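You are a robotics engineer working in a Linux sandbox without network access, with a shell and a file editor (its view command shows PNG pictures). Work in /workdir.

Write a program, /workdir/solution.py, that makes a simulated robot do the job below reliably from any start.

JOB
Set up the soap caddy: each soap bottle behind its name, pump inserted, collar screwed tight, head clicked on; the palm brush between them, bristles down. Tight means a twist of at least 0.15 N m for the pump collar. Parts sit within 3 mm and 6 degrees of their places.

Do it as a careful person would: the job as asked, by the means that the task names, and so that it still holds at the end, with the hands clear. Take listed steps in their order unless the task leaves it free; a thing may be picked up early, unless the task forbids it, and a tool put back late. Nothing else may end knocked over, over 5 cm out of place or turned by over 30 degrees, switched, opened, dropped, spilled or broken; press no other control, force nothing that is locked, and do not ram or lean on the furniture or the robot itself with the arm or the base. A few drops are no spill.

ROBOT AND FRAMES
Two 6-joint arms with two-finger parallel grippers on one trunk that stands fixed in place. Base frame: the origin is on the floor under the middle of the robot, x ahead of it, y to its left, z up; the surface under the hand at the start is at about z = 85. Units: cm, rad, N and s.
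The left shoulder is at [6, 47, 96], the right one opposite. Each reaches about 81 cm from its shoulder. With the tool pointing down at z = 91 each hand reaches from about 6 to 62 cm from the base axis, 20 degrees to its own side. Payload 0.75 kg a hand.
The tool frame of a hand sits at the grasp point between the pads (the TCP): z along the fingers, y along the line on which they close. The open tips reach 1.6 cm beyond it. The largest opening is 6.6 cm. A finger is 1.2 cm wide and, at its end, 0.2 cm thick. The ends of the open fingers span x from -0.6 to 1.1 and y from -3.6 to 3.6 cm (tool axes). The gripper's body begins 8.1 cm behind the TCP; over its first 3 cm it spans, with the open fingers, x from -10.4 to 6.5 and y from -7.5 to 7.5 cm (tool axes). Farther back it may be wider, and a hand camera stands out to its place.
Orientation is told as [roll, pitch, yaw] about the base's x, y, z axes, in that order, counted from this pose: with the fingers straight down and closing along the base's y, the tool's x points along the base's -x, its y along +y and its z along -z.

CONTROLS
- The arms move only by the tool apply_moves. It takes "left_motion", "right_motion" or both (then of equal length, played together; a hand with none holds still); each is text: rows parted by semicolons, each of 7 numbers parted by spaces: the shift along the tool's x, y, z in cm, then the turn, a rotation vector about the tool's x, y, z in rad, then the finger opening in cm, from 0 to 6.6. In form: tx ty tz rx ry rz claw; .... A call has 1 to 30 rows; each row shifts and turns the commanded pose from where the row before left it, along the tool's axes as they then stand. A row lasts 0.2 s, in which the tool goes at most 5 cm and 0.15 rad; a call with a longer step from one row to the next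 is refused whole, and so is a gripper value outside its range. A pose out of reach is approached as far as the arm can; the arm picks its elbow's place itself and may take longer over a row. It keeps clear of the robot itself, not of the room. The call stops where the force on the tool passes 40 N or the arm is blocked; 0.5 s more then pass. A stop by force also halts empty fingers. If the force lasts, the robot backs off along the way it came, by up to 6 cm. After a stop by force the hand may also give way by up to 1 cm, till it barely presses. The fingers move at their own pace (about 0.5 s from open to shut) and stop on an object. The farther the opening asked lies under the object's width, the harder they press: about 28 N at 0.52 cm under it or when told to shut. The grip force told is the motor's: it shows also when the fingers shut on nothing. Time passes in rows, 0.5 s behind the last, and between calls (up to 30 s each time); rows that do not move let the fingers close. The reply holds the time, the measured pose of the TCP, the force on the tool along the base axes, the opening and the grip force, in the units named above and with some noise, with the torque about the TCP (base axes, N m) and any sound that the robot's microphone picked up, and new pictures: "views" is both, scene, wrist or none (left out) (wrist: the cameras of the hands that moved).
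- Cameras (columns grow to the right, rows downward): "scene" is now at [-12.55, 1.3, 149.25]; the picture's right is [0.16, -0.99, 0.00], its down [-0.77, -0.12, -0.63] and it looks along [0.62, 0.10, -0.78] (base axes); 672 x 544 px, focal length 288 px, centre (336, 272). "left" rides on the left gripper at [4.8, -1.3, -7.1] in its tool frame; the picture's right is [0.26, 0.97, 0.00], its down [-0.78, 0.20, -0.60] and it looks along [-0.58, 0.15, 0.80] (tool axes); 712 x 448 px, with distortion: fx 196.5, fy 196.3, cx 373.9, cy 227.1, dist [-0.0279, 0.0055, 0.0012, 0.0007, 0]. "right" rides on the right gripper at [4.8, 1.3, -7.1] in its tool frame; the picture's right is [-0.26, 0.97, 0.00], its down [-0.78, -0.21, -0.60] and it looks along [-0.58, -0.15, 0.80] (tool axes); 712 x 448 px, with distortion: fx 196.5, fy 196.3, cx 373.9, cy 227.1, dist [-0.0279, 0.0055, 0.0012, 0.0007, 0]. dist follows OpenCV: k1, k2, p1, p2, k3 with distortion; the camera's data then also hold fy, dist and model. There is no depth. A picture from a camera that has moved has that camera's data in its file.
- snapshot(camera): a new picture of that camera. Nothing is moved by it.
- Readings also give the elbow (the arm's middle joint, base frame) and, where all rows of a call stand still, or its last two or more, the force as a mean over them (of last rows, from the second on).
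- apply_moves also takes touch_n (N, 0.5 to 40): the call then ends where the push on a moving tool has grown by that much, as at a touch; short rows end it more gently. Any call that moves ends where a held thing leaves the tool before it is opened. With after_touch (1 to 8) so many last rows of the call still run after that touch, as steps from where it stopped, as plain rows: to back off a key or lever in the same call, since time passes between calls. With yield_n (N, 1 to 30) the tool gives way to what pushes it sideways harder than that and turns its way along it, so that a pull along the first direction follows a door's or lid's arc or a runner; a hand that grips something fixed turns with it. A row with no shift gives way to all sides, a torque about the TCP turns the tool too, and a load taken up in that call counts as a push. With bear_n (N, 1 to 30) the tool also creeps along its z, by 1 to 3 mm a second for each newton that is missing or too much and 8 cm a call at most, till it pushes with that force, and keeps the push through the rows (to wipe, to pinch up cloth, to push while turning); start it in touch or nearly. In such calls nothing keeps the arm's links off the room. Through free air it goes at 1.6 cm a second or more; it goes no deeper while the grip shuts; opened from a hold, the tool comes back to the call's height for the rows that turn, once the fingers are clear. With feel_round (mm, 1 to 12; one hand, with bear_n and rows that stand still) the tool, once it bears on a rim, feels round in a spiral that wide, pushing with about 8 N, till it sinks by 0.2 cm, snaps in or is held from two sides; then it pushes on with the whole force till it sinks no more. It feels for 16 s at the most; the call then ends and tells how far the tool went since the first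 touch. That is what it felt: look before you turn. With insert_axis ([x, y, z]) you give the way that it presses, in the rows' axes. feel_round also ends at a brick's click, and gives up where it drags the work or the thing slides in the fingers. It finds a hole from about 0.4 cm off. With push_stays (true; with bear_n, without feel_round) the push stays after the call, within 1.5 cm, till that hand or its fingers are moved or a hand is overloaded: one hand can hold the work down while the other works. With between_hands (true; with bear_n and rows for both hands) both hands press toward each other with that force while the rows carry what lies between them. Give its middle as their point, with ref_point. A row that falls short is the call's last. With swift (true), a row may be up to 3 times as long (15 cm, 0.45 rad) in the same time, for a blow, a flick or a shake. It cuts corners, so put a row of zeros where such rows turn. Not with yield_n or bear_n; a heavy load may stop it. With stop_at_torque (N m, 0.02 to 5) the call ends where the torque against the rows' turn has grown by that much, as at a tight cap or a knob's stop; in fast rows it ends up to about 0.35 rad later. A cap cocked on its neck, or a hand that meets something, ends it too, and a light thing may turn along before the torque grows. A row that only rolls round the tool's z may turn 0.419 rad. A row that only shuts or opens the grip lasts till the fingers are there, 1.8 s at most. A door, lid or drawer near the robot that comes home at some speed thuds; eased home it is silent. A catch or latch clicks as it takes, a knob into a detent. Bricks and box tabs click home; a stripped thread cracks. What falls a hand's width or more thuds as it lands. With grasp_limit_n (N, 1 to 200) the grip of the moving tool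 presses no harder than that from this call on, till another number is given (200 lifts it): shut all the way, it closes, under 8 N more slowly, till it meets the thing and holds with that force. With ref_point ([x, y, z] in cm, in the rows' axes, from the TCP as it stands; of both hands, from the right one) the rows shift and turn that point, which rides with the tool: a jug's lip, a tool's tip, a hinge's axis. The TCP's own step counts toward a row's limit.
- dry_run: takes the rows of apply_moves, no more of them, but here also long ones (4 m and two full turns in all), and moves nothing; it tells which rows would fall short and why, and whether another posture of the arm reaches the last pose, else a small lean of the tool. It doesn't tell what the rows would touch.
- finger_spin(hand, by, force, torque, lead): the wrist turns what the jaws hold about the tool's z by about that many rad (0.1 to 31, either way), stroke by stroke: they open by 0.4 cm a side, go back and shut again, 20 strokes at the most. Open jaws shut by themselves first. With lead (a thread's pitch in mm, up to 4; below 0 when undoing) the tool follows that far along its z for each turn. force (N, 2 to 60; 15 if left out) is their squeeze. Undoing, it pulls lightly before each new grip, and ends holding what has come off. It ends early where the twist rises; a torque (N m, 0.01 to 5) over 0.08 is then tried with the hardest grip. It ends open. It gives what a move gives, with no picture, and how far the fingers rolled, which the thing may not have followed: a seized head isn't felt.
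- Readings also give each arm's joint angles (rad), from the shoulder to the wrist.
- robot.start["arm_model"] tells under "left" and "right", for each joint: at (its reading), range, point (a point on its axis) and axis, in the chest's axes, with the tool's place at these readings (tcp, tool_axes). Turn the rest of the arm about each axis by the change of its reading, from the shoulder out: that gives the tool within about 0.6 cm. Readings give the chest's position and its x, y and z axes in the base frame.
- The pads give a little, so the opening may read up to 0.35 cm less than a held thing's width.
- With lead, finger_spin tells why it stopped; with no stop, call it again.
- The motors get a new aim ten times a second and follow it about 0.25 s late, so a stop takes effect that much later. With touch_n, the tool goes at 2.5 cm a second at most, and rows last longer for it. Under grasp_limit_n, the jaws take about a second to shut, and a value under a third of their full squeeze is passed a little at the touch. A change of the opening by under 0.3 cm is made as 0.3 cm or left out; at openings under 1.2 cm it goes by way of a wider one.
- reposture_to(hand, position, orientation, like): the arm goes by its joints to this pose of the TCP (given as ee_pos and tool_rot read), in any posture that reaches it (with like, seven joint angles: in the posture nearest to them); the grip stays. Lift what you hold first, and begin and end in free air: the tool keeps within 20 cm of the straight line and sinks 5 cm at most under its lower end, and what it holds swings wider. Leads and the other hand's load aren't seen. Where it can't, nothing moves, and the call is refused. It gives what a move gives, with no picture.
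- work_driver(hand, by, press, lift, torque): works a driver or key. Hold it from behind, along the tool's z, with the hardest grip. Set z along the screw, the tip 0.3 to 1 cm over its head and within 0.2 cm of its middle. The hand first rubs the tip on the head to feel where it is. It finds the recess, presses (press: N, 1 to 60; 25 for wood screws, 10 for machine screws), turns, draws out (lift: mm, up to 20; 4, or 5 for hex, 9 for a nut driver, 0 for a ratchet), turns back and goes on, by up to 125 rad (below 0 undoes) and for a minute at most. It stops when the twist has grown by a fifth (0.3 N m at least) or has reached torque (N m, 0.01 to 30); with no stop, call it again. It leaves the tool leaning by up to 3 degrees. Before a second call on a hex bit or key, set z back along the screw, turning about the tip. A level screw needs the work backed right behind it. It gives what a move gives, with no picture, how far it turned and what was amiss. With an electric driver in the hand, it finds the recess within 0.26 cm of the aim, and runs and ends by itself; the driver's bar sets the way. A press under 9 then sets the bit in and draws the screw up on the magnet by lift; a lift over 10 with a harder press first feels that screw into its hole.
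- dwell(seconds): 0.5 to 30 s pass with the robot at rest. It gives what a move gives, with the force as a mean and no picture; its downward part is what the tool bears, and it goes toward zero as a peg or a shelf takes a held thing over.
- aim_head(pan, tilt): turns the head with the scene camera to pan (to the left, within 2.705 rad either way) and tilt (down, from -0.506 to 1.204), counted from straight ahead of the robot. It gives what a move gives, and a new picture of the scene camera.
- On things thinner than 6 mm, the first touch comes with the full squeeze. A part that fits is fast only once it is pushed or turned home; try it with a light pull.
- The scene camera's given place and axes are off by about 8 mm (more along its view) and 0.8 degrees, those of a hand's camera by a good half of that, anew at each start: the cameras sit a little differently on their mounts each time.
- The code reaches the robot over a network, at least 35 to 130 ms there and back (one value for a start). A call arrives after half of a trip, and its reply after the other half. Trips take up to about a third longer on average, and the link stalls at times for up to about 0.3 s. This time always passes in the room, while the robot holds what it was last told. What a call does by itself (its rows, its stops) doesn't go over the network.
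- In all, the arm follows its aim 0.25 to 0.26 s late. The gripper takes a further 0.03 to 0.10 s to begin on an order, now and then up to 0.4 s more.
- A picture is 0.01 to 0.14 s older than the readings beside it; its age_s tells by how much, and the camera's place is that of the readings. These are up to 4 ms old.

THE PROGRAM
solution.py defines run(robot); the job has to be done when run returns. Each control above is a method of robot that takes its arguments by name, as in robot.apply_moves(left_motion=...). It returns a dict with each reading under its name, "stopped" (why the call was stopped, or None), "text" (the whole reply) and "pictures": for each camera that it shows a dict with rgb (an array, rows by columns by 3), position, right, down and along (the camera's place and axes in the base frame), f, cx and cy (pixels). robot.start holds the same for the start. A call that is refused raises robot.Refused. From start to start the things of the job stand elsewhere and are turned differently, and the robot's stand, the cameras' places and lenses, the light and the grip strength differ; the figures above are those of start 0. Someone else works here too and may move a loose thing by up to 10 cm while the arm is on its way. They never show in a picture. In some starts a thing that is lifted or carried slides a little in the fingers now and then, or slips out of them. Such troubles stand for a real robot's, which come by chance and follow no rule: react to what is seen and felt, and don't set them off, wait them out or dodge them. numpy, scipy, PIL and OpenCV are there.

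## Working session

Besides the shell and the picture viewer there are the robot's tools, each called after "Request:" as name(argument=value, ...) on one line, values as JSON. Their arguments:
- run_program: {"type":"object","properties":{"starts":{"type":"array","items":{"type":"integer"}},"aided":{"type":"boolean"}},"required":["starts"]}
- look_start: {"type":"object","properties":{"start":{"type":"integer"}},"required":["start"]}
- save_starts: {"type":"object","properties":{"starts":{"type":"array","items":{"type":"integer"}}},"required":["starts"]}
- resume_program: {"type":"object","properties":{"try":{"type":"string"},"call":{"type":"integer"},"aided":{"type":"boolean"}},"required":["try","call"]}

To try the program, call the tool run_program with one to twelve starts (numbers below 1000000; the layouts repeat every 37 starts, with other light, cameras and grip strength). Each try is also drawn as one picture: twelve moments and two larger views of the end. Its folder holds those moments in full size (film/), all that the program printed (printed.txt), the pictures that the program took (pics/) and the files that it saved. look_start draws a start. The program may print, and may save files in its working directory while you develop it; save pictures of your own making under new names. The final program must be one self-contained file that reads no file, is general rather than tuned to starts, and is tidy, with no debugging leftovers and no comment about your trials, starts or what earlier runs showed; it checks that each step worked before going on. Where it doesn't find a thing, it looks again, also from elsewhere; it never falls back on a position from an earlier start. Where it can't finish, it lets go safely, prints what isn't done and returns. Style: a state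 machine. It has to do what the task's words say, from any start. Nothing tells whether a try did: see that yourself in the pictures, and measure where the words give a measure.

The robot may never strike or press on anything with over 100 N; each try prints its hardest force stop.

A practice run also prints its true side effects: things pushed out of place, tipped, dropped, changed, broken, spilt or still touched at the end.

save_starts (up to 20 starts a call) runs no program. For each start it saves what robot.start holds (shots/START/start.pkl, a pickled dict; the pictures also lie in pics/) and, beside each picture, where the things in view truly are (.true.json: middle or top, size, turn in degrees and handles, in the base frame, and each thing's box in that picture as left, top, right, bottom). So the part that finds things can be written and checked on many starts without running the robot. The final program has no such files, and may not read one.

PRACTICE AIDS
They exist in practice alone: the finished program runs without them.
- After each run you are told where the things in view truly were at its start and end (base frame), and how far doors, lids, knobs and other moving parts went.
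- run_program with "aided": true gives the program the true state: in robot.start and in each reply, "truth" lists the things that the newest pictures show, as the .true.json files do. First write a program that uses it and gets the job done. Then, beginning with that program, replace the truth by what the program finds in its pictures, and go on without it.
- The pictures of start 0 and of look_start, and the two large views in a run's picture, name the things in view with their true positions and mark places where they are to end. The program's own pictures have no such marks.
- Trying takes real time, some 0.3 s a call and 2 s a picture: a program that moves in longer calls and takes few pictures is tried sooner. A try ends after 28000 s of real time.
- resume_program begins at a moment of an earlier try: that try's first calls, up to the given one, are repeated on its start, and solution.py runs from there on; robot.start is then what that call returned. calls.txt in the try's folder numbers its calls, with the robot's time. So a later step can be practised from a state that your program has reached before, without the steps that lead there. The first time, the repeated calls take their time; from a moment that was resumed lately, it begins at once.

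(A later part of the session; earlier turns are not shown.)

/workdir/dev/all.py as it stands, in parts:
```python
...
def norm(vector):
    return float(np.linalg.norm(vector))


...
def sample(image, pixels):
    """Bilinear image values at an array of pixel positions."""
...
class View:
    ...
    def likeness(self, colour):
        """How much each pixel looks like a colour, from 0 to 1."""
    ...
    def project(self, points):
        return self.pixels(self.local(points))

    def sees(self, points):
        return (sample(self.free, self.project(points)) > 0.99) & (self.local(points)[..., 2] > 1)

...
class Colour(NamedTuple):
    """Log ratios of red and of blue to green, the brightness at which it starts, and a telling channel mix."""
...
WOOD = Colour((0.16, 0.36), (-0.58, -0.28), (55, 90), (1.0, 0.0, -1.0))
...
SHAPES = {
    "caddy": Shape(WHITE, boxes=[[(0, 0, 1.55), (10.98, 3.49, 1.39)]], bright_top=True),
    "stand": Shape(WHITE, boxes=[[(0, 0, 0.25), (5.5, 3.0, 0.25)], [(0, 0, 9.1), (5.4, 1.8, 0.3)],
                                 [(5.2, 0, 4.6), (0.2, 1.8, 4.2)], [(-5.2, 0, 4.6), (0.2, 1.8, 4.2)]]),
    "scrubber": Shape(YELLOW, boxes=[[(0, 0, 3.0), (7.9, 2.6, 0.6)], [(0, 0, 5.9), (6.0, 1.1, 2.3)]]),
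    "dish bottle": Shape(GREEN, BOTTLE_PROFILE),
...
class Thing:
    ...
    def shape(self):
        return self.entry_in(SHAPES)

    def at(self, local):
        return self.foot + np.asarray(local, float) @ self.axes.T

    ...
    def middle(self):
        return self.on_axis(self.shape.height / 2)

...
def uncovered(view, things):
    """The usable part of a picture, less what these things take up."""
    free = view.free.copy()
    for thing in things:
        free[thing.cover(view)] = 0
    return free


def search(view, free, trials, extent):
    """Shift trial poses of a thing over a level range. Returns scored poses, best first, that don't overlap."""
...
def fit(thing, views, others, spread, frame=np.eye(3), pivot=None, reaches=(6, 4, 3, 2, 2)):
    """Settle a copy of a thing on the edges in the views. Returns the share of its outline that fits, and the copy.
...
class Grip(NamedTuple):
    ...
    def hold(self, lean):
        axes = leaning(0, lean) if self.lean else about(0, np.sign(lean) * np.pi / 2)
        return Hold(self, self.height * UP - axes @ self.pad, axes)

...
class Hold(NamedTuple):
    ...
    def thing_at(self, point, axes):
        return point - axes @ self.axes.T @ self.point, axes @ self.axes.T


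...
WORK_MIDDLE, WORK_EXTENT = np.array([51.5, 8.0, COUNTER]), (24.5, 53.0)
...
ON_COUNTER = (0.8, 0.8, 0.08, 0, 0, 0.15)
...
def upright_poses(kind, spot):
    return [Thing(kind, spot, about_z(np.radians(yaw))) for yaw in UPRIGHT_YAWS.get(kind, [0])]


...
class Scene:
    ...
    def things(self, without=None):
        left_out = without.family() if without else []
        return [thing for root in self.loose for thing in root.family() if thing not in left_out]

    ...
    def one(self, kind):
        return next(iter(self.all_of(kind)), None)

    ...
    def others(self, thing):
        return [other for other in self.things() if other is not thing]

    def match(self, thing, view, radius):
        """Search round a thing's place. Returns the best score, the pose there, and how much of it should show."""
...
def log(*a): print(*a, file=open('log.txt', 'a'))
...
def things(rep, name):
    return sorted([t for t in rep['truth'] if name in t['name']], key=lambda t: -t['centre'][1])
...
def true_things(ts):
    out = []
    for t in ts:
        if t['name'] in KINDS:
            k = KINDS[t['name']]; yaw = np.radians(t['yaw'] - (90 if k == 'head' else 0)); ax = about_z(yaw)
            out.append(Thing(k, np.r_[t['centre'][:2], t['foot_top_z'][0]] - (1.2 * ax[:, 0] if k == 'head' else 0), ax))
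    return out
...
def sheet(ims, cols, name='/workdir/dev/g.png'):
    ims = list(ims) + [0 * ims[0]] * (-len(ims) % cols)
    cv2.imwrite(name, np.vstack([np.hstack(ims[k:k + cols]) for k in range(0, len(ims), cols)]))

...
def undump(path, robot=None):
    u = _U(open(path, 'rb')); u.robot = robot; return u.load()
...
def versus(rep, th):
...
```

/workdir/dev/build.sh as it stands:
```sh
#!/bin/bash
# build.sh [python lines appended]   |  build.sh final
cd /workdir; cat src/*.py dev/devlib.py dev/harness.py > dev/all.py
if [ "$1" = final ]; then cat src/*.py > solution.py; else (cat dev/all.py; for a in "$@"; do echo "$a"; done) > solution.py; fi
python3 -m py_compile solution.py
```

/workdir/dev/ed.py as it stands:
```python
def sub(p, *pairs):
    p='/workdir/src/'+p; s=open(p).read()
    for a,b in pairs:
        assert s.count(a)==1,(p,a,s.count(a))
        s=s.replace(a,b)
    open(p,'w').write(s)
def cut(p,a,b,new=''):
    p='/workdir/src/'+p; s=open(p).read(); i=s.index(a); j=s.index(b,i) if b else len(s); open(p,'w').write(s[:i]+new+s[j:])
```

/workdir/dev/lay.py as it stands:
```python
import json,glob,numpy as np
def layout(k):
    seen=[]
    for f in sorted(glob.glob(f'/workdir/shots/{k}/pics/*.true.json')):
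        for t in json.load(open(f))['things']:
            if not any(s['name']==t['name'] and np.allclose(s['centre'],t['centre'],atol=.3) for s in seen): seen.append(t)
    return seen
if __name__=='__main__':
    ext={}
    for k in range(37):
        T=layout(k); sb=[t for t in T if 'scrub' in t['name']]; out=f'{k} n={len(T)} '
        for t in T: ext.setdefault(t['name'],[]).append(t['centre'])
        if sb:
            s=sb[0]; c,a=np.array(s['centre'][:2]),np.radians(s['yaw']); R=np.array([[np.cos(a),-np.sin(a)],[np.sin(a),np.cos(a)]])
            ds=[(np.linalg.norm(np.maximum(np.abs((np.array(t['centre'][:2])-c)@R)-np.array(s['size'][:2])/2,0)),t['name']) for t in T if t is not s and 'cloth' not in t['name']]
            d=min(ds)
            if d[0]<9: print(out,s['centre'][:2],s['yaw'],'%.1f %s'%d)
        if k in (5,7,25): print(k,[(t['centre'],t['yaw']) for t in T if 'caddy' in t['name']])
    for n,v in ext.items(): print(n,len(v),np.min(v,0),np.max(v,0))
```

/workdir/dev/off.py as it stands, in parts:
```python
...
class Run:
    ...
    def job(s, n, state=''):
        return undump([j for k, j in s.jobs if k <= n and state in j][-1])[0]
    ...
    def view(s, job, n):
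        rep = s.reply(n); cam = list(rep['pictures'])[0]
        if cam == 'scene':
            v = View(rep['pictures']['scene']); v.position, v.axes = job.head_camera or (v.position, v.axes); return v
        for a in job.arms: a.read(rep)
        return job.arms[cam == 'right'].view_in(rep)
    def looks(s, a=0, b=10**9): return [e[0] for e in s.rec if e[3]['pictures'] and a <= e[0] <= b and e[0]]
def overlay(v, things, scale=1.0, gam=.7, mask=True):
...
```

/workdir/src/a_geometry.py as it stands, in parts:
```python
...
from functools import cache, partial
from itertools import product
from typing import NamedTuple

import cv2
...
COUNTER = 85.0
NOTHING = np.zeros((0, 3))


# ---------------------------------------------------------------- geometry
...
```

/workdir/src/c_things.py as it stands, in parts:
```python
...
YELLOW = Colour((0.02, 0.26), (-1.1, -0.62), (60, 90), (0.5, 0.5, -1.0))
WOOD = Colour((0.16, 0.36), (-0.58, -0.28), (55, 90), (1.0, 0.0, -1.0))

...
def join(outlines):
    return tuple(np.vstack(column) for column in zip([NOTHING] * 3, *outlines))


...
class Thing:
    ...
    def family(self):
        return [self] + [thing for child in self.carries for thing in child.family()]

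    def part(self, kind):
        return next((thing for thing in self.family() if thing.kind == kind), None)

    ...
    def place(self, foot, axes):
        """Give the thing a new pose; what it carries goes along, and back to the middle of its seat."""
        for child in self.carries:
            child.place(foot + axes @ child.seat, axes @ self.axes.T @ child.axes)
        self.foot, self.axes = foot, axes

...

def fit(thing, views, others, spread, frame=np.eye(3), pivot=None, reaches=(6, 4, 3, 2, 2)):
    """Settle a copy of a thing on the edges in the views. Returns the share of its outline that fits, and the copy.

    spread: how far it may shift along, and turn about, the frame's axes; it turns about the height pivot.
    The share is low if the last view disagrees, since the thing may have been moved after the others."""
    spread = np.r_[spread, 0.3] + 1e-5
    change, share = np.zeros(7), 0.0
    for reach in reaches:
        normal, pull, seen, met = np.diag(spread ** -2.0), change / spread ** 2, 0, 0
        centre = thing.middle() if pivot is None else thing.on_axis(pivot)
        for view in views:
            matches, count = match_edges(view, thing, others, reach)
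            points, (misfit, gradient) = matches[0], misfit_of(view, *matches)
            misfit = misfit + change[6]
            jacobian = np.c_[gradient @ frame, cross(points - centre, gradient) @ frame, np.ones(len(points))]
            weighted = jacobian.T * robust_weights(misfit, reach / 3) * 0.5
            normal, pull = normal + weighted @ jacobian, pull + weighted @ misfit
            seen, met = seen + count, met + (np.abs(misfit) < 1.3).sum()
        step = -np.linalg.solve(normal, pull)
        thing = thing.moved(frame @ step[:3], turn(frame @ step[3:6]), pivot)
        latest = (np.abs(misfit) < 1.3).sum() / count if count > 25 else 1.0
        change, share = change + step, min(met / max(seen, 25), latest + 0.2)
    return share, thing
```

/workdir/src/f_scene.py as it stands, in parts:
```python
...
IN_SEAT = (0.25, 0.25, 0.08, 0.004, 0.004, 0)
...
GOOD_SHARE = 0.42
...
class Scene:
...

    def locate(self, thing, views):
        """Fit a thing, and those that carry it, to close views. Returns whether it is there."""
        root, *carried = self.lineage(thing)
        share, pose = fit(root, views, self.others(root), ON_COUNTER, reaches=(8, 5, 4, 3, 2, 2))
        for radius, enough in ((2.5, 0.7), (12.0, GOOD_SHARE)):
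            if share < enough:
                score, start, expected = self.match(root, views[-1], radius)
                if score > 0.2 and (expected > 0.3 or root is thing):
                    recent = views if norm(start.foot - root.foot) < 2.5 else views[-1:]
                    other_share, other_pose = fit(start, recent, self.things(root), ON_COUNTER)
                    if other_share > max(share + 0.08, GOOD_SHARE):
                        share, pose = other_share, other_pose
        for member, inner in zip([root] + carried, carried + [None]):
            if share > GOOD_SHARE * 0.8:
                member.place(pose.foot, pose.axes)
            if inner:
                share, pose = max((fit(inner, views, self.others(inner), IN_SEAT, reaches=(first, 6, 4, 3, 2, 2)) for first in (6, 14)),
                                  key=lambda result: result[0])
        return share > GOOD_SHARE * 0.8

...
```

```bash
cd /workdir/dev && cat > x3.py <<'EOF'
from off import *
import re
data=[]
for d in sorted(glob.glob('/workdir/runs/028_start*')):
    r=Run(28,d.split('start')[1]); on=False
    for l in open(d+'/log.txt'):
        m=re.match(r'\[(\d+)\] (\w+) (.*) t=',l)
        if m:
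            on=m[2]=='PICK' and 'brush' in m[3]
            if on: j=r.job(int(m[1]),'PICK'); views=[]
        m=re.match(r'  \[(\d+)\] locate',l)
        if m and on:
            n=int(m[1]); v=r.view(j,n); views=views+[v]; t=[t for t in true_things(r.by[n][3]['truth']) if t.kind=='brush'][0]
            b=j.scene.one('brush'); out=f'{d[-7:]} {n} {len(views)}: '
            for mix,two in (((1,0,-1),0),((1,0,-1.2),0),((1,0,-1.35),0),((1.6,-0.9,-1.0),0),((1,0,-1),1)):
                SHAPES['brush'].colour=WOOD._replace(mix=mix); SHAPES['brush'].two_way=two
                s,p=fit(b,views,j.scene.others(b),ON_COUNTER,reaches=(8,5,4,3,2,2)); e=(p.foot-t.foot)*10
                out+=f'| {s:.2f} {e[0]:5.1f} {e[1]:5.1f} {e[2]:4.1f} '
            print(out)
EOF
python3 x3.py
```

```text
start14 604 1: | 0.05   8.9   4.4 -0.0 | 0.00  10.4   4.1  0.0 | 0.03   9.9   5.2  0.2 | 0.00  10.4   4.1  0.0 | 0.18   9.0   5.3  0.3 
start14 608 2: | 0.20   9.1   5.5 -1.3 | 0.42   3.8   5.2 -0.8 | 0.32   4.7   5.4 -1.2 | 0.46   4.0   5.3 -0.8 | 0.35   9.1   5.1 -1.2 
start14 611 3: | 0.13   9.0   5.8 -1.0 | 0.56   2.6   5.0 -0.2 | 0.43   3.3   5.1 -0.3 | 0.55   2.6   5.0 -0.2 | 0.27   9.0   5.0 -0.6 
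start16 580 1: | 0.07  10.9  -3.3 -0.1 | 0.08  11.0  -3.8  0.1 | 0.07  11.1  -4.3  0.1 | 0.07  10.8  -3.8  0.1 | 0.08  11.3  -3.7  0.0 
start16 582 2: | 0.50  -0.4   0.7  0.4 | 0.47  -0.7   0.8  0.4 | 0.51  -0.8   0.9  0.3 | 0.49  -0.9   0.9  0.3 | 0.32   5.4  -0.8  1.4 
start16 585 3: | 0.66  -1.5   1.1  0.3 | 0.67  -1.5   1.1  0.2 | 0.68  -1.3   1.1  0.2 | 0.68  -1.5   1.1  0.2 | 0.35   6.2  -1.0  1.4 
start18 618 1: | 0.05  11.4   2.7 -0.0 | 0.00   9.2  -1.3 -0.0 | 0.00   9.2  -1.3 -0.0 | 0.00   8.5  -2.1 -0.0 | 0.14   9.3  -1.6 -0.2 
start18 622 2: | 0.04  13.2  -0.0  0.3 | 0.01  10.0  -3.7  0.2 | 0.18   1.4  -5.3  0.9 | 0.02   3.2  -3.3  0.2 | 0.09   9.3  -1.6 -0.0 
start18 648 1: | 0.51  -3.6  -1.0  1.9 | 0.55  -3.0  -1.6  1.8 | 0.55  -2.9  -1.7  1.8 | 0.53  -2.9  -1.7  1.8 | 0.43  -3.8  -0.6  1.2 
start18 652 2: | 0.57  -1.0  -3.2  1.6 | 0.63  -1.0  -3.3  1.6 | 0.61  -1.0  -3.3  1.6 | 0.64  -1.0  -3.3  1.7 | 0.54  -1.0  -2.9  1.7 
start18 657 3: | 0.32  -1.0  -3.2  1.6 | 0.31  -1.1  -3.3  1.7 | 0.31  -1.1  -3.3  1.7 | 0.31  -1.1  -3.3  1.7 | 0.42  -1.0  -3.0  1.4 
start18 682 1: | 0.53  -3.2  -1.6  1.6 | 0.58  -2.8  -2.0  1.5 | 0.57  -2.5  -2.2  1.4 | 0.57  -2.7  -2.1  1.5 | 0.55  -3.1  -1.6  0.9 
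start18 686 2: | 0.58  -1.3  -3.6  1.6 | 0.63  -1.3  -3.5  1.6 | 0.63  -1.3  -3.5  1.6 | 0.64  -1.3  -3.5  1.6 | 0.55  -1.1  -3.6  1.3 
start18 691 3: | 0.35  -1.4  -3.4  1.7 | 0.40  -1.8  -3.2  1.8 | 0.45  -1.7  -3.3  1.8 | 0.45  -1.6  -3.4  1.8 | 0.42  -1.5  -3.3  1.5 
start21 518 1: | 0.26   1.4  -2.6  0.1 | 0.31   1.3  -2.8  0.2 | 0.29   1.2  -3.0  0.3 | 0.29   1.3  -2.9  0.2 | 0.41   1.6  -1.6  0.0 
start21 520 2: | 0.45   2.3   3.1  0.9 | 0.57   2.3   3.2  1.0 | 0.55   2.3   3.3  1.0 | 0.55   2.3   3.3  1.0 | 0.46   3.2   2.9  0.8 
start21 523 3: | 0.51   2.2   3.2  1.1 | 0.58   2.2   3.3  1.1 | 0.59   2.3   3.3  1.1 | 0.57   2.3   3.3  1.1 | 0.62   2.1   2.9  1.0 
start22 569 1: | 0.14   3.8   5.0  0.2 | 0.70   2.6   4.8  0.5 | 0.67   2.6   4.7  0.4 | 0.67   2.5   4.8  0.5 | 0.06   8.9   1.4  0.0 
start22 571 2: | 0.59   2.5   5.8  0.6 | 0.71   2.2   5.8  0.7 | 0.71   2.3   5.7  0.6 | 0.69   2.2   5.7  0.7 | 0.41   5.4   5.6  0.1 
start22 574 3: | 0.68   2.3   5.7  0.6 | 0.67   2.2   5.7  0.7 | 0.67   2.2   5.7  0.6 | 0.67   2.2   5.7  0.7 | 0.41   4.6   5.0  0.3 
start23 475 1: | 0.63   4.2   5.8  1.5 | 0.64   4.2   5.9  1.5 | 0.66   4.8   6.6  1.2 | 0.61   4.4   6.2  1.4 | 0.55   6.0   7.1  1.3 
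start23 477 2: | 0.62   3.2   4.6  1.8 | 0.60   3.2   4.6  1.8 | 0.59   3.2   4.6  2.0 | 0.59   3.2   4.6  1.9 | 0.57   3.5   4.6  1.6 
start23 480 3: | 0.60   3.2   4.6  1.8 | 0.61   3.2   4.6  1.9 | 0.62   3.2   4.6  1.9 | 0.60   3.2   4.6  1.9 | 0.63   3.5   4.6  1.8 
start24 500 1: | 0.48   0.1   1.7  1.1 | 0.51   0.3   2.2  1.1 | 0.54   0.3   2.4  0.9 | 0.48   0.3   2.3  1.0 | 0.70  -0.1   2.4  0.8 
start24 502 2: | 0.56  -0.4   0.3  0.9 | 0.62  -0.4   0.4  0.8 | 0.64  -0.6   0.5  0.8 | 0.61  -0.5   0.5  0.8 | 0.73  -0.9   0.2  0.8 
start24 505 3: | 0.58  -0.4   0.3  0.8 | 0.64  -0.4   0.4  0.8 | 0.66  -0.4   0.4  0.8 | 0.62  -0.4   0.4  0.8 | 0.71  -0.8   0.2  0.8 
start26 558 1: | 0.50  -4.6   8.3  1.0 | 0.51  -4.9   8.3  1.0 | 0.52  -6.4   7.2  1.1 | 0.41  -4.8   8.3  0.9 | 0.62  -5.1   7.7  1.1 
start26 560 2: | 0.50  -8.1   4.7  1.4 | 0.43  -6.9   4.2  1.1 | 0.39  -7.4   4.4  1.0 | 0.42  -6.7   4.1  0.9 | 0.59  -8.0   4.8  1.5 
start26 563 3: | 0.55  -8.2   4.9  1.5 | 0.53  -8.3   4.9  1.5 | 0.52  -8.2   4.9  1.6 | 0.52  -8.2   4.9  1.6 | 0.59  -8.0   4.8  1.3 
_start3 556 1: | 0.47  10.2   0.1  1.0 | 0.50  10.2   0.5  1.0 | 0.59  10.1   0.4  1.0 | 0.52  10.1   0.3  1.0 | 0.65   9.5  -0.6  0.9 
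_start3 558 2: | 0.62   8.9  -2.2  1.0 | 0.62   8.8  -2.2  1.0 | 0.63   8.8  -2.1  1.1 | 0.61   8.8  -2.2  1.0 | 0.64   8.6  -2.2  1.3 
_start3 561 3: | 0.52   8.7  -2.2  1.2 | 0.61   8.7  -2.1  1.3 | 0.62   8.7  -2.1  1.3 | 0.61   8.7  -2.1  1.3 | 0.67   8.5  -2.2  1.4 
start30 609 1: | 0.25   5.7  -3.8 -0.7 | 0.55   1.8  -2.8 -1.6 | 0.53   2.2  -2.8 -1.7 | 0.56   2.0  -2.8 -1.7 | 0.39   9.4  -4.4  0.1 
start30 611 2: | 0.14   5.7  -3.6 -0.8 | 0.35   0.3  -2.8 -2.4 | 0.40  -0.1  -2.8 -2.4 | 0.27   0.6  -2.8 -2.5 | 0.25   9.0  -4.4  0.2 
start30 616 3: | 0.50  -0.2  -2.9 -2.7 | 0.56  -0.4  -2.9 -2.8 | 0.56  -0.4  -2.9 -2.8 | 0.57  -0.5  -2.9 -2.8 | 0.20   6.1  -4.6  0.1 
```

```bash
cd /workdir/dev && sed -n 570,586p ../runs/028_start18/log.txt | cut -c1-100; cat > x4.py <<'EOF'
from off import *
ims=[]
for s,k,n in ((18,614,618),(18,677,657),(16,None,580),(14,None,604),(21,None,518),(30,None,611)):
    r=Run(28,s); j=r.job(k or n,'PICK'); v=r.view(j,n); b=j.scene.one('brush')
    sc,p,ex=j.scene.match(b,v,2.5); t=[t for t in true_things(r.by[n][3]['truth']) if t.kind=='brush'][0]
    print(s,n,sc,(p.foot-t.foot).round(2),ex)
    c=v.project(t.middle()).astype(int); x0=int(np.clip(c[0]-150,0,412)); y0=int(np.clip(c[1]-130,0,188))
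    im=overlay(v,[p],1,mask=False); lk=cv2.cvtColor(np.uint8(255*v.likeness(WOOD)),8); ti=cv2.cvtColor(np.uint8(np.clip(100+2*v.colour@np.float32((1,0,-1.25)),0,255)),8)
    ims+=[a[y0:y0+260,x0:x0+300] for a in (im,lk)]
sheet(ims,4)
EOF
python3 x4.py
```

```text
  [611]    fit 0.28 1 head:1.7,-0.9,15.4 y1 t3
  [612] inspect [0.77 0.04] head:1.5,-2.2,0.0 y0 t3
[612] SURVEY seat the head of the hand bottle t=1010.2 cpu=77
  [614] stock caddy:-0.4,-1.3,-0.1 y1 dish bottle:-1.7,-1.3,-0.1 insert:-1.7,-1.2,-0.1 collar:-1.6,-
[614] CHOOSE seat the head of the hand bottle t=None cpu=77
[614] PLAN seat the brush t=None cpu=77
[614] PICK seat the brush t=None cpu=78
  [618]    fit 0.05 1 brush:11.4,2.7,-0.0
  [618]    fit 0.23 1 brush:9.1,-20.3,-0.5
  [618]    fit 0.23 1 brush:9.1,-20.3,-0.5
  [618] locate False 1 brush:9.8,-0.5,0.0
  [622]    fit 0.04 2 brush:13.2,-0.0,0.3
  [622]    fit 0.18 2 brush:-0.2,-13.7,0.1
  [622]    fit 0.15 2 brush:-1.7,-12.3,0.5
  [622] locate False 2 brush:9.8,-0.5,0.0
  SETBACK the brush is not where it was seen ['pick:1875', 'grasp:1889', 'lose_sight_of:1914']
[622] RECOVER seat the brush t=1034.4 cpu=79
18 618 0.2302946192054755 [ 0.98 -2.05  0.  ] 0.7857142857142857
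18 657 0.35522059260931166 [-0.28 -0.29  0.03] 0.9787234042553191
16 580 0.16934868315187937 [ 2.77 -1.87  0.  ] 0.25252525252525254
14 604 0.3701170435565696 [0.38 0.91 0.  ] 0.776595744680851
21 518 0.1780511405669012 [0.57 2.1  0.  ] 0.3645833333333333
30 611 0.16475872107068024 [-0.13 -0.33  0.  ] 0.5576923076923077
```

View /workdir/dev/g.png

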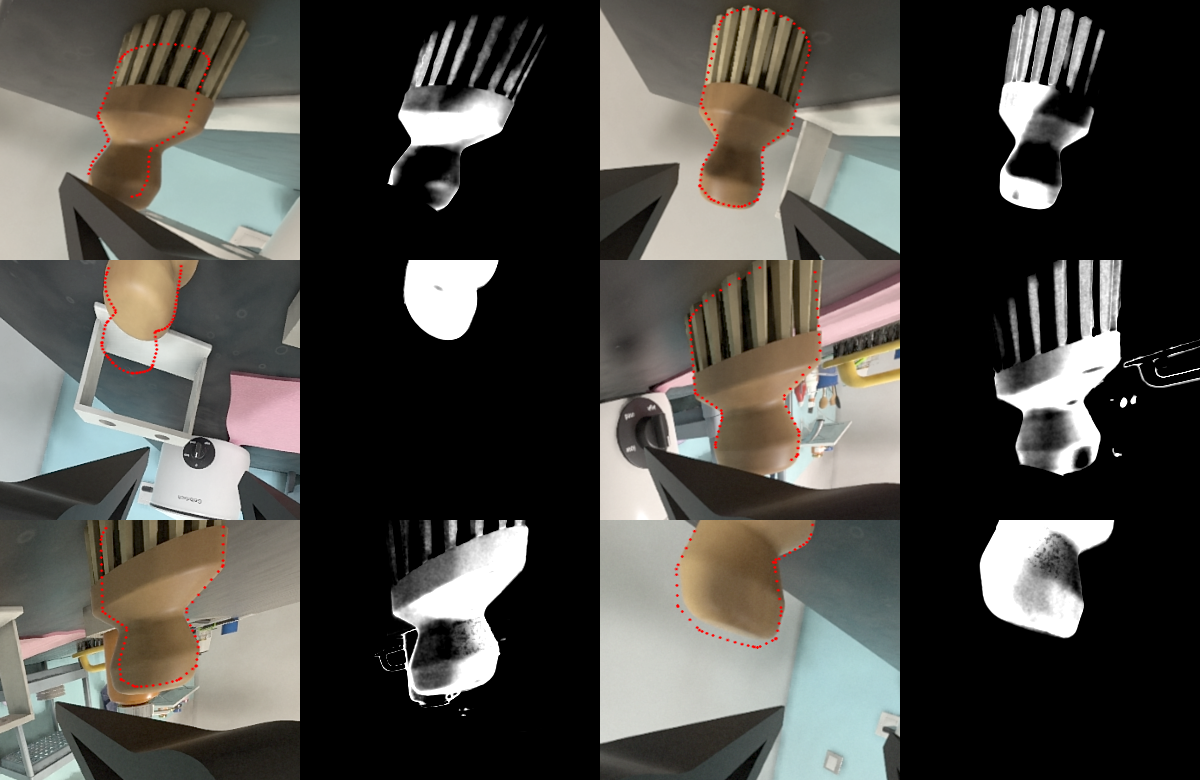

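```bash
cd /workdir/dev && cat > x5.py <<'EOF'
from off import *
import re,collections
px=collections.defaultdict(list); cases=[]
for d in sorted(glob.glob('/workdir/runs/028_start*')):
    r=Run(28,d.split('start')[1]); on=False
    for l in open(d+'/log.txt'):
        m=re.match(r'\[(\d+)\] (\w+) (.*) t=',l)
        if m:
            if on and ns and m[2]=='CARRY':
                j2=r.job(int(m[1]),'CARRY'); th=j2.part; j=r.job(n0,'PICK'); oth=j.scene.things(j.part)
                for n in ns:
                    v=r.view(j,n)
                    zs={'brush':[('wood',3.4,7.0),('bristle',0.3,2.0)]}.get(th.kind,[(th.kind,0.3,th.shape.height-.2)])
                    for name,a,b in zs:
                        P=th.shape.skin; P=P[(P[:,2]>a)&(P[:,2]<b)]
                        if not len(P): continue
                        P=np.vstack([P*[s,s,1] for s in (.2,.45,.7)]); P=th.at(P); P=P[v.sees(P)]
                        if len(P)>10:
                            q=v.project(P); q=q[sample(uncovered(v,[o for o in oth if norm(o.middle()-v.position)<norm(th.middle()-v.position)]),q)>.5]
                            if len(q)>5: px[name].append((sample(v.colour,q),sample(v.likeness(th.shape.colour),q).mean()))
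            on=m[2]=='PICK'; n0=int(m[1]); ns=[]
        m=re.match(r'  \[(\d+)\] locate',l)
        if m and on: ns.append(int(m[1]))
for k,v in px.items():
    c=np.vstack([x[0] for x in v]); L=np.log(c+4); p=[2,10,50,90,98]
    print(k,len(v),'red',np.percentile(L[:,0]-L[:,1],p).round(2),'blue',np.percentile(L[:,2]-L[:,1],p).round(2),'bright',np.percentile(c.max(1),p).round(),'like',np.percentile([x[1] for x in v],[0,10,50]).round(2))
EOF
python3 x5.py
```

```text
dish bottle 48 red [-1.05 -0.87 -0.75 -0.05  0.05] blue [-0.75 -0.57 -0.48 -0.13 -0.04] bright [ 16.  54. 119. 187. 243.] like [0.46 0.55 0.77]
insert 60 red [-0.02  0.    0.04  0.07  0.08] blue [-0.16 -0.14 -0.08 -0.04 -0.03] bright [ 64.  90. 144. 197. 228.] like [0.22 0.44 0.83]
collar 59 red [-0.15 -0.1   0.03  0.1   0.19] blue [-0.2  -0.14 -0.07  0.    0.04] bright [  3.   7. 133. 188. 218.] like [0.14 0.44 0.71]
hand bottle 42 red [-0.02  0.04  0.49  0.58  0.7 ] blue [-1.54 -1.28 -0.93 -0.07 -0.03] bright [ 49.  92. 181. 243. 254.] like [0.39 0.43 0.64]
head 63 red [-0.02 -0.01  0.02  0.06  0.08] blue [-0.13 -0.11 -0.05 -0.01  0.  ] bright [ 77. 114. 211. 252. 255.] like [0.13 0.76 0.98]
wood 30 red [0.2  0.24 0.3  0.36 0.39] blue [-0.64 -0.56 -0.46 -0.37 -0.29] bright [ 42.  51.  78. 136. 177.] like [0.26 0.29 0.55]
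bristle 24 red [0.04 0.09 0.15 0.34 0.36] blue [-0.66 -0.54 -0.39 -0.29 -0.21] bright [  5.  12.  65. 116. 147.] like [0.02 0.1  0.25]
```

```bash
cd /workdir/dev && cat e11.py | head -40; echo ------; cat t22.py | head -40; ls ../shots | tr '\n' ' '; ls ../shots/3 ../shots/3/pics; ls ../runs | wc -l; df -h /workdir | tail -1
```

```text
def survey_drops(job):
    rng = np.random.default_rng(int(job.arms[0].joints[0] * 1e6) % 1000 + int(job.scene.one('caddy').foot[0] * 100))
    cad = job.scene.one('caddy')
    for kind in ['head', 'collar', 'head', 'collar', 'insert', 'insert', 'brush', 'dish bottle', 'hand bottle']:
      try:
        parts = [p for p in job.scene.all_of(kind) if not getattr(p, 'used', False)]
        if not parts: continue
        part = parts[0]; goal = Thing(kind, cad.at([0, 0, {'head': 15, 'collar': 12, 'insert': 4}.get(kind, .8)]))
        way = plan_transfer(job.arms, part, goal, job.scene.things(part), (job.rise_of(part), 3))
        if way.arm is None: continue
        job.way, job.part, job.spot = way, part, None
        if not job.grasp(part): continue
        arm = way.arm; job.take_up(arm, part)
        w = plan_approach(arm, goal, job.hold, HANDLING[kind].opening, job.scene.things(), 3, False); p, ax = w.tool_on(goal)
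        path = plan_route(arm, arm.postures(p + (HANDLING[kind].depth + 2) * UP, ax), job.scene.things(), job.load_of(arm))
        k = min(int(rng.integers(2, 8)), len(path)); arm.anchor(); rows = arm.rows([arm.joints] + list(path[:k + 2]))
        rows = rows[:k] + [r.rsplit(' ', 1)[0] + ' %.1f' % min(6.6, HANDLING[kind].width + 1.5) for r in rows[k:]]
        arm.opening = min(6.6, HANDLING[kind].width + 1.5); arm.send(rows); arm.forget_command(); job.scene.held = None
        at = job.hold.thing_at(*arm.pose(path[min(k, len(path) - 1)]))[0]
        job.park(arm); v = job.head_view(); ns = [R.n]
        marks = np.r_[at[:2], COUNTER] + circle(0, 11, np.arange(12.0))
        postures, shares = lookouts(arm, marks, job.scene.things(), COUNTER + 18)
        for q in postures[np.argsort(-shares)[:2]]: job.go(arm, q); arm.look(); ns.append(R.n)
        job.park(arm)
        ts = [t for n in R.hist[-7:] for t in n.get('truth') or [] if KINDS.get(t['name']) == kind]
        t = min(ts, key=lambda t: norm(np.array(t['centre'][:2]) - at[:2])) if ts else None
        log('DROP', kind, ns, at.round(1), t and (t['centre'], t['yaw'], t.get('tilt')))
        dump((job, kind, at, ns), f'drop_{ns[0]}.pkl')
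      except Setback as e:
        log('SETBACK', e); job.recover(); job.scene.held = None
        for a in job.arms: job.free_hand(a)
    return State.DONE
Job.choose = survey_drops
Rec.hist = []
_d = Rec.dump
def _dump(s, name, kw, rep): _d(s, name, kw, rep); s.hist.append({'truth': rep.get('truth') if rep.get('pictures') else None})
Rec.dump = _dump
VERBOSE = False
------
from all import *
from lay import layout
from multiprocessing import Pool
import sys
def world(k):
    W=true_things(layout(k)); ins=[t for t in W if t.kind=='insert']
    if not any(t.kind=='stand' for t in W):
        d=unit(ins[0].foot-ins[1].foot); W.append(Thing('stand',np.r_[(ins[0].foot+ins[1].foot)[:2]/2,85],about_z(np.arctan2(d[1],d[0]))))
    return W
def one(k):
    st=pickle.load(open(f'../shots/{k}/start.pkl','rb')); arms=[Arm(Still(st),n) for n in('left','right')]; arms[0].partner,arms[1].partner=arms[1],arms[0]
    for a in arms:
        p=np.array([32,42*a.side,116.]); a.joints=a.postures(p,leaning(a.heading_to(p),.3))
    W=world(k); cad=[t for t in W if t.kind=='caddy'][0]; loose=[t for t in W if t.kind not in('caddy','stand')]; out=f'{k:2d} '; t0=time.time()
    def tr(kind,foot):
        nonlocal out
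        res=[]
        for p in [t for t in loose if t.kind==kind]:
            g=Thing(kind,foot); d=HANDLING[kind].depth+1.2
            res.append((plan_transfer(arms,p,g,[t for t in W if t is not p],(9.7 if kind=='insert' else 3,d)),p))
        a,p=min(res,key=lambda r:r[0].cost); loose.remove(p); p.place(foot,about_z(np.random.default_rng(k).uniform(0,6.3)) if kind=='head' else np.eye(3))
        out+=f"{kind[0]}{a.arm.name[0].upper()}{np.arccos(-a.hold.axes[2,2]):.1f}/{a.cost:.0f} " if a.arm else f'{kind[0]}--XX-- '
        return p
    holes=sorted([('dish bottle',cad.at([-7.5,0,.8])),('hand bottle',cad.at([7.5,0,.8]))],key=lambda h:-h[1][1])
    for kind,h in holes:
        b=tr(kind,h); i=tr('insert',h+3.1*UP); c=tr('collar',h+10.5*UP); b.carries=[i]; i.carries=[c]
        tw=plan_twist(arms,b,c,W); out+=f"T{tw.turner.arm.name[0].upper()}{np.arccos(-tw.turner.hold.axes[2,2]):.1f}:{np.degrees(tw.turner.spin-tw.last_spin):.0f}/{tw.cost:.0f} | " if tw.brace else 'T--XX-- | '
    for kind,h in holes: tr('head',h+13.9*UP)
    tr('brush',cad.at([0,0,.8]))
    return out+'%.0fs'%(time.time()-t0)
if __name__=='__main__':
    print('\n'.join(Pool(2).map(one,[int(a) for a in sys.argv[1:]] or range(37))))
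0 1 10 11 12 13 14 15 16 17 18 19 2 20 21 22 23 24 25 26 27 28 29 3 30 31 32 33 34 35 36 4 5 6 7 8 9 ../shots/3:
pics
start.pkl

../shots/3/pics:
000_left.json
000_left.png
000_left.true.json
000_right.json
000_right.png
000_right.true.json
000_scene.json
000_scene.png
000_scene.true.json
68
/dev/vda        252G  9.9G   72G  13% /
```

```bash
cd /workdir/dev && cat > x6.py <<'EOF'
from off import *
variants=[WOOD,Colour((0.14,0.38),(-0.62,-0.3),(28,48),(1,0,-1.25)),Colour((0.1,0.38),(-0.62,-0.3),(28,48),(1,0,-1.25)),Colour((0.2,0.38),(-0.62,-0.34),(28,48),(1,0,-1.25))]
for d in sorted(glob.glob('/workdir/runs/02[678]_start*')):
    a,s=d.split('/')[-1].split('_start'); r=Run(int(a),s)
    try: k,f=[x for x in r.jobs if 'READ_NAMES' in x[1]][0]
    except IndexError: continue
    j=undump(f)[0]; n=max(x for x in r.looks(0,k)); v=r.view(j,n)
    W=true_things(r.by[n][3]['truth']); t=[t for t in W if t.kind=='brush']
    if not t: continue
    t=t[0]; out=d[-11:]
    free=uncovered(v,[w for w in W if w.kind in('caddy','stand','dish bottle','hand bottle','insert')])
    for c in variants:
        SHAPES['brush'].colour=c
        f=search(v,free,upright_poses('brush',WORK_MIDDLE),WORK_EXTENT)
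        good=[(s,p) for s,p in f if norm(p.foot-t.foot)<3]; bad=[s for s,p in f if norm(p.foot-t.foot)>=3]
        out+=' | %.2f %5.1f %5.1f /%.2f'%((good[0][0],*((good[0][1].foot-t.foot)[:2]*10)) +(max(bad,default=0),) if good else (0,0,0,max(bad,default=0)))
    print(out)
EOF
python3 x6.py
```

```text
/026_start1 | 0.70   3.4   6.3 /0.05 | 0.62  12.3   1.9 /0.18 | 0.60   7.9   6.3 /0.22 | 0.63  16.7   1.9 /0.17
026_start11 | 0.69   5.0  -1.0 /0.13 | 0.68   9.0  -5.0 /0.22 | 0.70   5.0  -1.0 /0.31 | 0.56   9.0  -5.0 /0.11
026_start16 | 0.53   7.0   2.0 /0.14 | 0.51   7.0   2.0 /0.28 | 0.53   7.0   2.0 /0.32 | 0.46  15.0  -2.0 /0.17
/026_start2 | 0.69   3.0  -1.0 /0.35 | 0.74  11.0  -5.0 /0.22 | 0.78  11.0  -5.0 /0.24 | 0.53   3.0  -1.0 /0.34
/026_start4 | 0.63   5.7   2.6 /0.32 | 0.56   5.7   2.6 /0.40 | 0.57  10.1   2.6 /0.46 | 0.51   1.3   6.9 /0.06
/026_start9 | 0.78   5.0  -1.0 /0.18 | 0.64   9.0  -1.0 /0.32 | 0.64   9.0  -1.0 /0.34 | 0.69  13.0  -5.0 /0.22
027_start11 | 0.71   5.0  -1.0 /0.13 | 0.67   5.0  -1.0 /0.23 | 0.70   5.0  -1.0 /0.31 | 0.58   5.0  -1.0 /0.11
027_start12 | 0.80  -1.3  -1.8 /0.28 | 0.72   2.8  -1.8 /0.38 | 0.70   2.8  -1.8 /0.38 | 0.64   2.8  -1.8 /0.34
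027_start14 | 0.75  10.5   4.0 /0.01 | 0.69  14.9   4.0 /0.20 | 0.68  14.9   4.0 /0.26 | 0.64  19.3   4.0 /0.00
027_start15 | 0.72   8.0   1.0 /0.24 | 0.69   8.0   1.0 /0.23 | 0.71   8.0   1.0 /0.30 | 0.55  -0.0   5.0 /0.21
027_start17 | 0.61   0.9   2.9 /0.15 | 0.53   5.3  -1.4 /0.29 | 0.53 -12.1  -1.4 /0.29 | 0.65   5.3  -1.4 /0.24
027_start18 | 0.45   9.8  -0.6 /0.15 | 0.38  -3.7  -0.6 /0.19 | 0.44  -3.7  -0.6 /0.22 | 0.40  14.3  -0.6 /0.21
027_start19 | 0.72   8.9  -4.0 /0.16 | 0.71   8.9  -4.0 /0.24 | 0.76   8.9  -4.0 /0.29 | 0.54   0.6   0.2 /0.39
027_start20 | 0.66  12.3  -1.7 /0.17 | 0.63  12.3  -1.7 /0.33 | 0.62  12.3  -1.7 /0.43 | 0.58  16.7  -1.7 /0.04
027_start21 | 0.67   4.0   1.0 /0.29 | 0.57   4.0   1.0 /0.32 | 0.61   0.0   5.0 /0.23 | 0.53  16.0  -3.0 /0.25
027_start25 | 0.56  10.0   2.0 /0.24 | 0.53  10.0   2.0 /0.22 | 0.55  10.0   2.0 /0.24 | 0.46  18.0  -2.0 /0.08
028_start14 | 0.75  10.4   4.1 /0.17 | 0.66  19.3   4.1 /0.25 | 0.65  14.9   4.1 /0.27 | 0.63  19.3   4.1 /0.01
028_start16 | 0.56  11.0  -2.0 /0.14 | 0.51  11.0  -2.0 /0.23 | 0.52   7.0   2.0 /0.28 | 0.48  15.0  -2.0 /0.24
028_start18 | 0.45   9.8  -0.5 /0.15 | 0.38  -3.7  -0.5 /0.20 | 0.44  -3.7  -0.5 /0.22 | 0.39  18.8  -0.5 /0.21
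028_start21 | 0.67   4.0   1.0 /0.29 | 0.57   0.0   5.0 /0.24 | 0.63   0.0   5.0 /0.23 | 0.55  16.0  -3.0 /0.25
028_start22 | 0.76   8.5   4.4 /0.17 | 0.68   8.5   4.4 /0.24 | 0.68   8.5   4.4 /0.24 | 0.58  17.2   4.4 /0.22
028_start23 | 0.79   8.0   5.0 /0.21 | 0.64  12.0   5.0 /0.26 | 0.65   8.0   5.0 /0.39 | 0.60   8.0   5.0 /0.36
028_start24 | 0.63  -0.5   3.3 /0.18 | 0.51   3.8  -1.0 /0.37 | 0.51  -4.8   3.3 /0.40 | 0.52   8.1  -1.0 /0.19
028_start26 | 0.84  -4.9   3.1 /0.22 | 0.67  -0.3   3.1 /0.29 | 0.67  -0.3   3.1 /0.29 | 0.70  -0.3   3.1 /0.26
/028_start3 | 0.59  11.1  -2.1 /0.14 | 0.54  15.5  -6.5 /0.16 | 0.54  11.1  -6.5 /0.18 | 0.49  20.0  -6.5 /0.15
028_start30 | 0.76   7.0  -5.0 /0.29 | 0.68   7.0  -5.0 /0.35 | 0.68   7.0  -5.0 /0.35 | 0.65   7.0  -5.0 /0.33
```

```bash
cd /workdir && cat > /tmp/e.py <<'EOF'
import sys; sys.path.insert(0,'/workdir/dev')
from ed import *
sub('c_things.py',('WOOD = Colour((0.16, 0.36), (-0.58, -0.28), (55, 90), (1.0, 0.0, -1.0))','WOOD = Colour((0.16, 0.36), (-0.58, -0.28), (42, 68), (1.0, 0.0, -1.25))'))
cut('f_scene.py','''        share, pose = fit(root, views, self.others(root), ON_COUNTER, reaches=(8, 5, 4, 3, 2, 2))''','''        for member, inner in zip''',
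'''        share, pose = self.best_fit(root, views, ON_COUNTER)
        for radius, recent, enough in ((2.5, views, 0.7), (2.5, views[-1:], GOOD_SHARE), (12.0, views[-1:], GOOD_SHARE)):
            if share < enough:
                score, start, expected = self.match(root, views[-1], radius)
                if score > 0.2 and (expected > 0.3 or root is thing):
                    other_share, other_pose = fit(start, recent, self.things(root), ON_COUNTER, reaches=narrowing(8))
                    if other_share > max(share + 0.08, GOOD_SHARE):
                        share, pose = other_share, other_pose
''')
sub('f_scene.py',('''                share, pose = max((fit(inner, views, self.others(inner), IN_SEAT, reaches=(first, 6, 4, 3, 2, 2)) for first in (6, 14)),
                                  key=lambda result: result[0])
''','''                share, pose = self.best_fit(inner, views, IN_SEAT)
'''),
('''    def locate(self, thing, views):''','''    def best_fit(self, thing, views, spread):
        """Fit a thing to the edges that lie close to its outline, and to those that lie farther off."""
        return max((fit(thing, views, self.others(thing), spread, reaches=narrowing(first)) for first in (6, 18)), key=first_item)

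    def locate(self, thing, views):'''))
sub('c_things.py',('''def fit(thing, views, others, spread, frame=np.eye(3), pivot=None, reaches=(6, 4, 3, 2, 2)):''',
'''def narrowing(first):
    """How many pixels away edges are sought, round by round."""
    return [reach for reach in (18, 13, 9, 6, 4, 3, 2, 2) if reach <= first]


def fit(thing, views, others, spread, frame=np.eye(3), pivot=None, reaches=narrowing(6)):'''))
sub('a_geometry.py',('from itertools import product\n','from itertools import product\nfrom operator import itemgetter\n'),('NOTHING = np.zeros((0, 3))\n','NOTHING = np.zeros((0, 3))\nfirst_item = itemgetter(0)\n'))
sub('f_scene.py',('narrowing(8)','narrowing(9)'))
EOF
python3 /tmp/e.py; bash dev/build.sh; cd dev; cat > x7.py <<'EOF'
# replay the locate calls of PICK and CARRY states with the present code
from off import *
import re
from multiprocessing import Pool
def one(d):
    a,s=d.split('/')[-1].split('_start'); r=Run(int(a),s); out=[]; on=False
    for l in open(d+'/log.txt'):
        m=re.match(r'\[(\d+)\] (\w+) (.*) t=',l)
        if m:
            on=m[2] in('PICK','CARRY')
            if on:
                j=undump(f'{d}/job_{m[1]}.{m[2]}.pkl')[0]; views=[]; st=m[2]; th=j.part if st=='PICK' else j.place.base
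        m=re.match(r'  \[(\d+)\] locate (\w+) (\d+) (.*)',l)
        if m and on and th:
            n=int(m[1]); v=r.view(j,n)
            if st=='CARRY':
                j.part.place(*j.hold.thing_at(*j.way.arm.pose())); v.free=uncovered(v,j.part.family())
            views=(views+[v])[-int(m[3]):]; t0=time.time()
            ok=j.scene.locate(th,views); new=versus(r.by[n][3],th)
            f=lambda s:np.array([float(x) for x in re.findall(r':(-?[\d.]+),(-?[\d.]+),(-?[\d.]+)',s)[-1]]) if re.search(r':-?\d',s) else np.zeros(3)
            dd=norm(f(new)-f(m[4])); out.append((d[-11:],n,st,m[3],m[2],ok,dd,m[4].split()[-2:],new,time.time()-t0))
    return out
if __name__=='__main__':
    res=sum(Pool(2).map(one,sorted(sum([glob.glob(f'/workdir/runs/{a}_start*') for a in sys.argv[1:]],[]))),[])
    print(len(res),'old found',sum(x[4]=='True' for x in res),'new',sum(x[5] for x in res),'time',np.mean([x[-1] for x in res]))
    for x in res:
        if not x[5] or x[4]!='True' or x[6]>1.5: print(*x[:6],round(x[6],1),' '.join(x[7]),'->',x[8])
EOF
python3 x7.py 028; sed -i 's/^variants=.*/variants=[WOOD]/' x6.py; python3 x6.py | awk '{printf "%s ", $3 $6}'
```

```text
488 old found 480 new 488 time 0.3020823661421166
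028_start14 604 PICK 1 True True 1.6 brush:2.2,4.5,0.5 -> brush:2.8,6.0,0.5
028_start16 580 PICK 1 False True 12.1 brush:11.0,-2.0,0.0 -> brush:-0.8,0.7,-0.2
028_start18 78 PICK 1 True True 4.8 y1 insert:-5.4,-0.5,-0.1 -> insert:-1.8,-1.9,2.7
028_start18 80 PICK 2 True True 4.5 y1 insert:-5.3,-0.7,-0.0 -> insert:-1.9,-2.0,2.6
028_start18 89 CARRY 1 False True 10.0 dish bottle:1.8,-1.6,-0.0 -> dish bottle:10.9,-5.0,2.2
028_start18 618 PICK 1 False True 12.5 brush:9.8,-0.5,0.0 -> brush:-2.4,-2.7,1.4
028_start18 622 PICK 2 False True 11.7 brush:9.8,-0.5,0.0 -> brush:-1.3,-3.7,1.8
028_start18 657 PICK 3 False True 3.4 brush:-1.0,-3.3,1.7 -> brush:-3.6,-1.2,2.0
028_start21 518 PICK 1 False True 3.4 brush:4.0,1.0,0.0 -> brush:2.3,3.7,1.1
028_start24 78 PICK 1 False True 5.3 y0 insert:-1.3,3.7,0.2 -> insert:0.5,-1.3,0.1
028_start26 558 PICK 1 True True 3.1 brush:-4.6,8.3,1.0 -> brush:-7.1,6.5,1.3
/028_start3 81 PICK 1 True True 3.2 y1 insert:10.0,-2.4,0.6 -> insert:6.9,-3.0,1.3
028_start30 609 PICK 1 False True 5.5 brush:7.0,-5.0,0.0 -> brush:2.2,-2.8,-1.6
0.68/0.06 0.67/0.13 0.52/0.26 0.70/0.19 0.62/0.34 0.68/0.19 0.68/0.12 0.73/0.34 0.71/0.10 0.72/0.24 0.56/0.13 0.44/0.11 0.71/0.38 0.65/0.18 0.65/0.29 0.54/0.13 0.67/0.18 0.54/0.14 0.43/0.11 0.65/0.30 0.73/0.19 0.73/0.24 0.55/0.20 0.79/0.24 0.57/0.14 0.73/0.33 
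```

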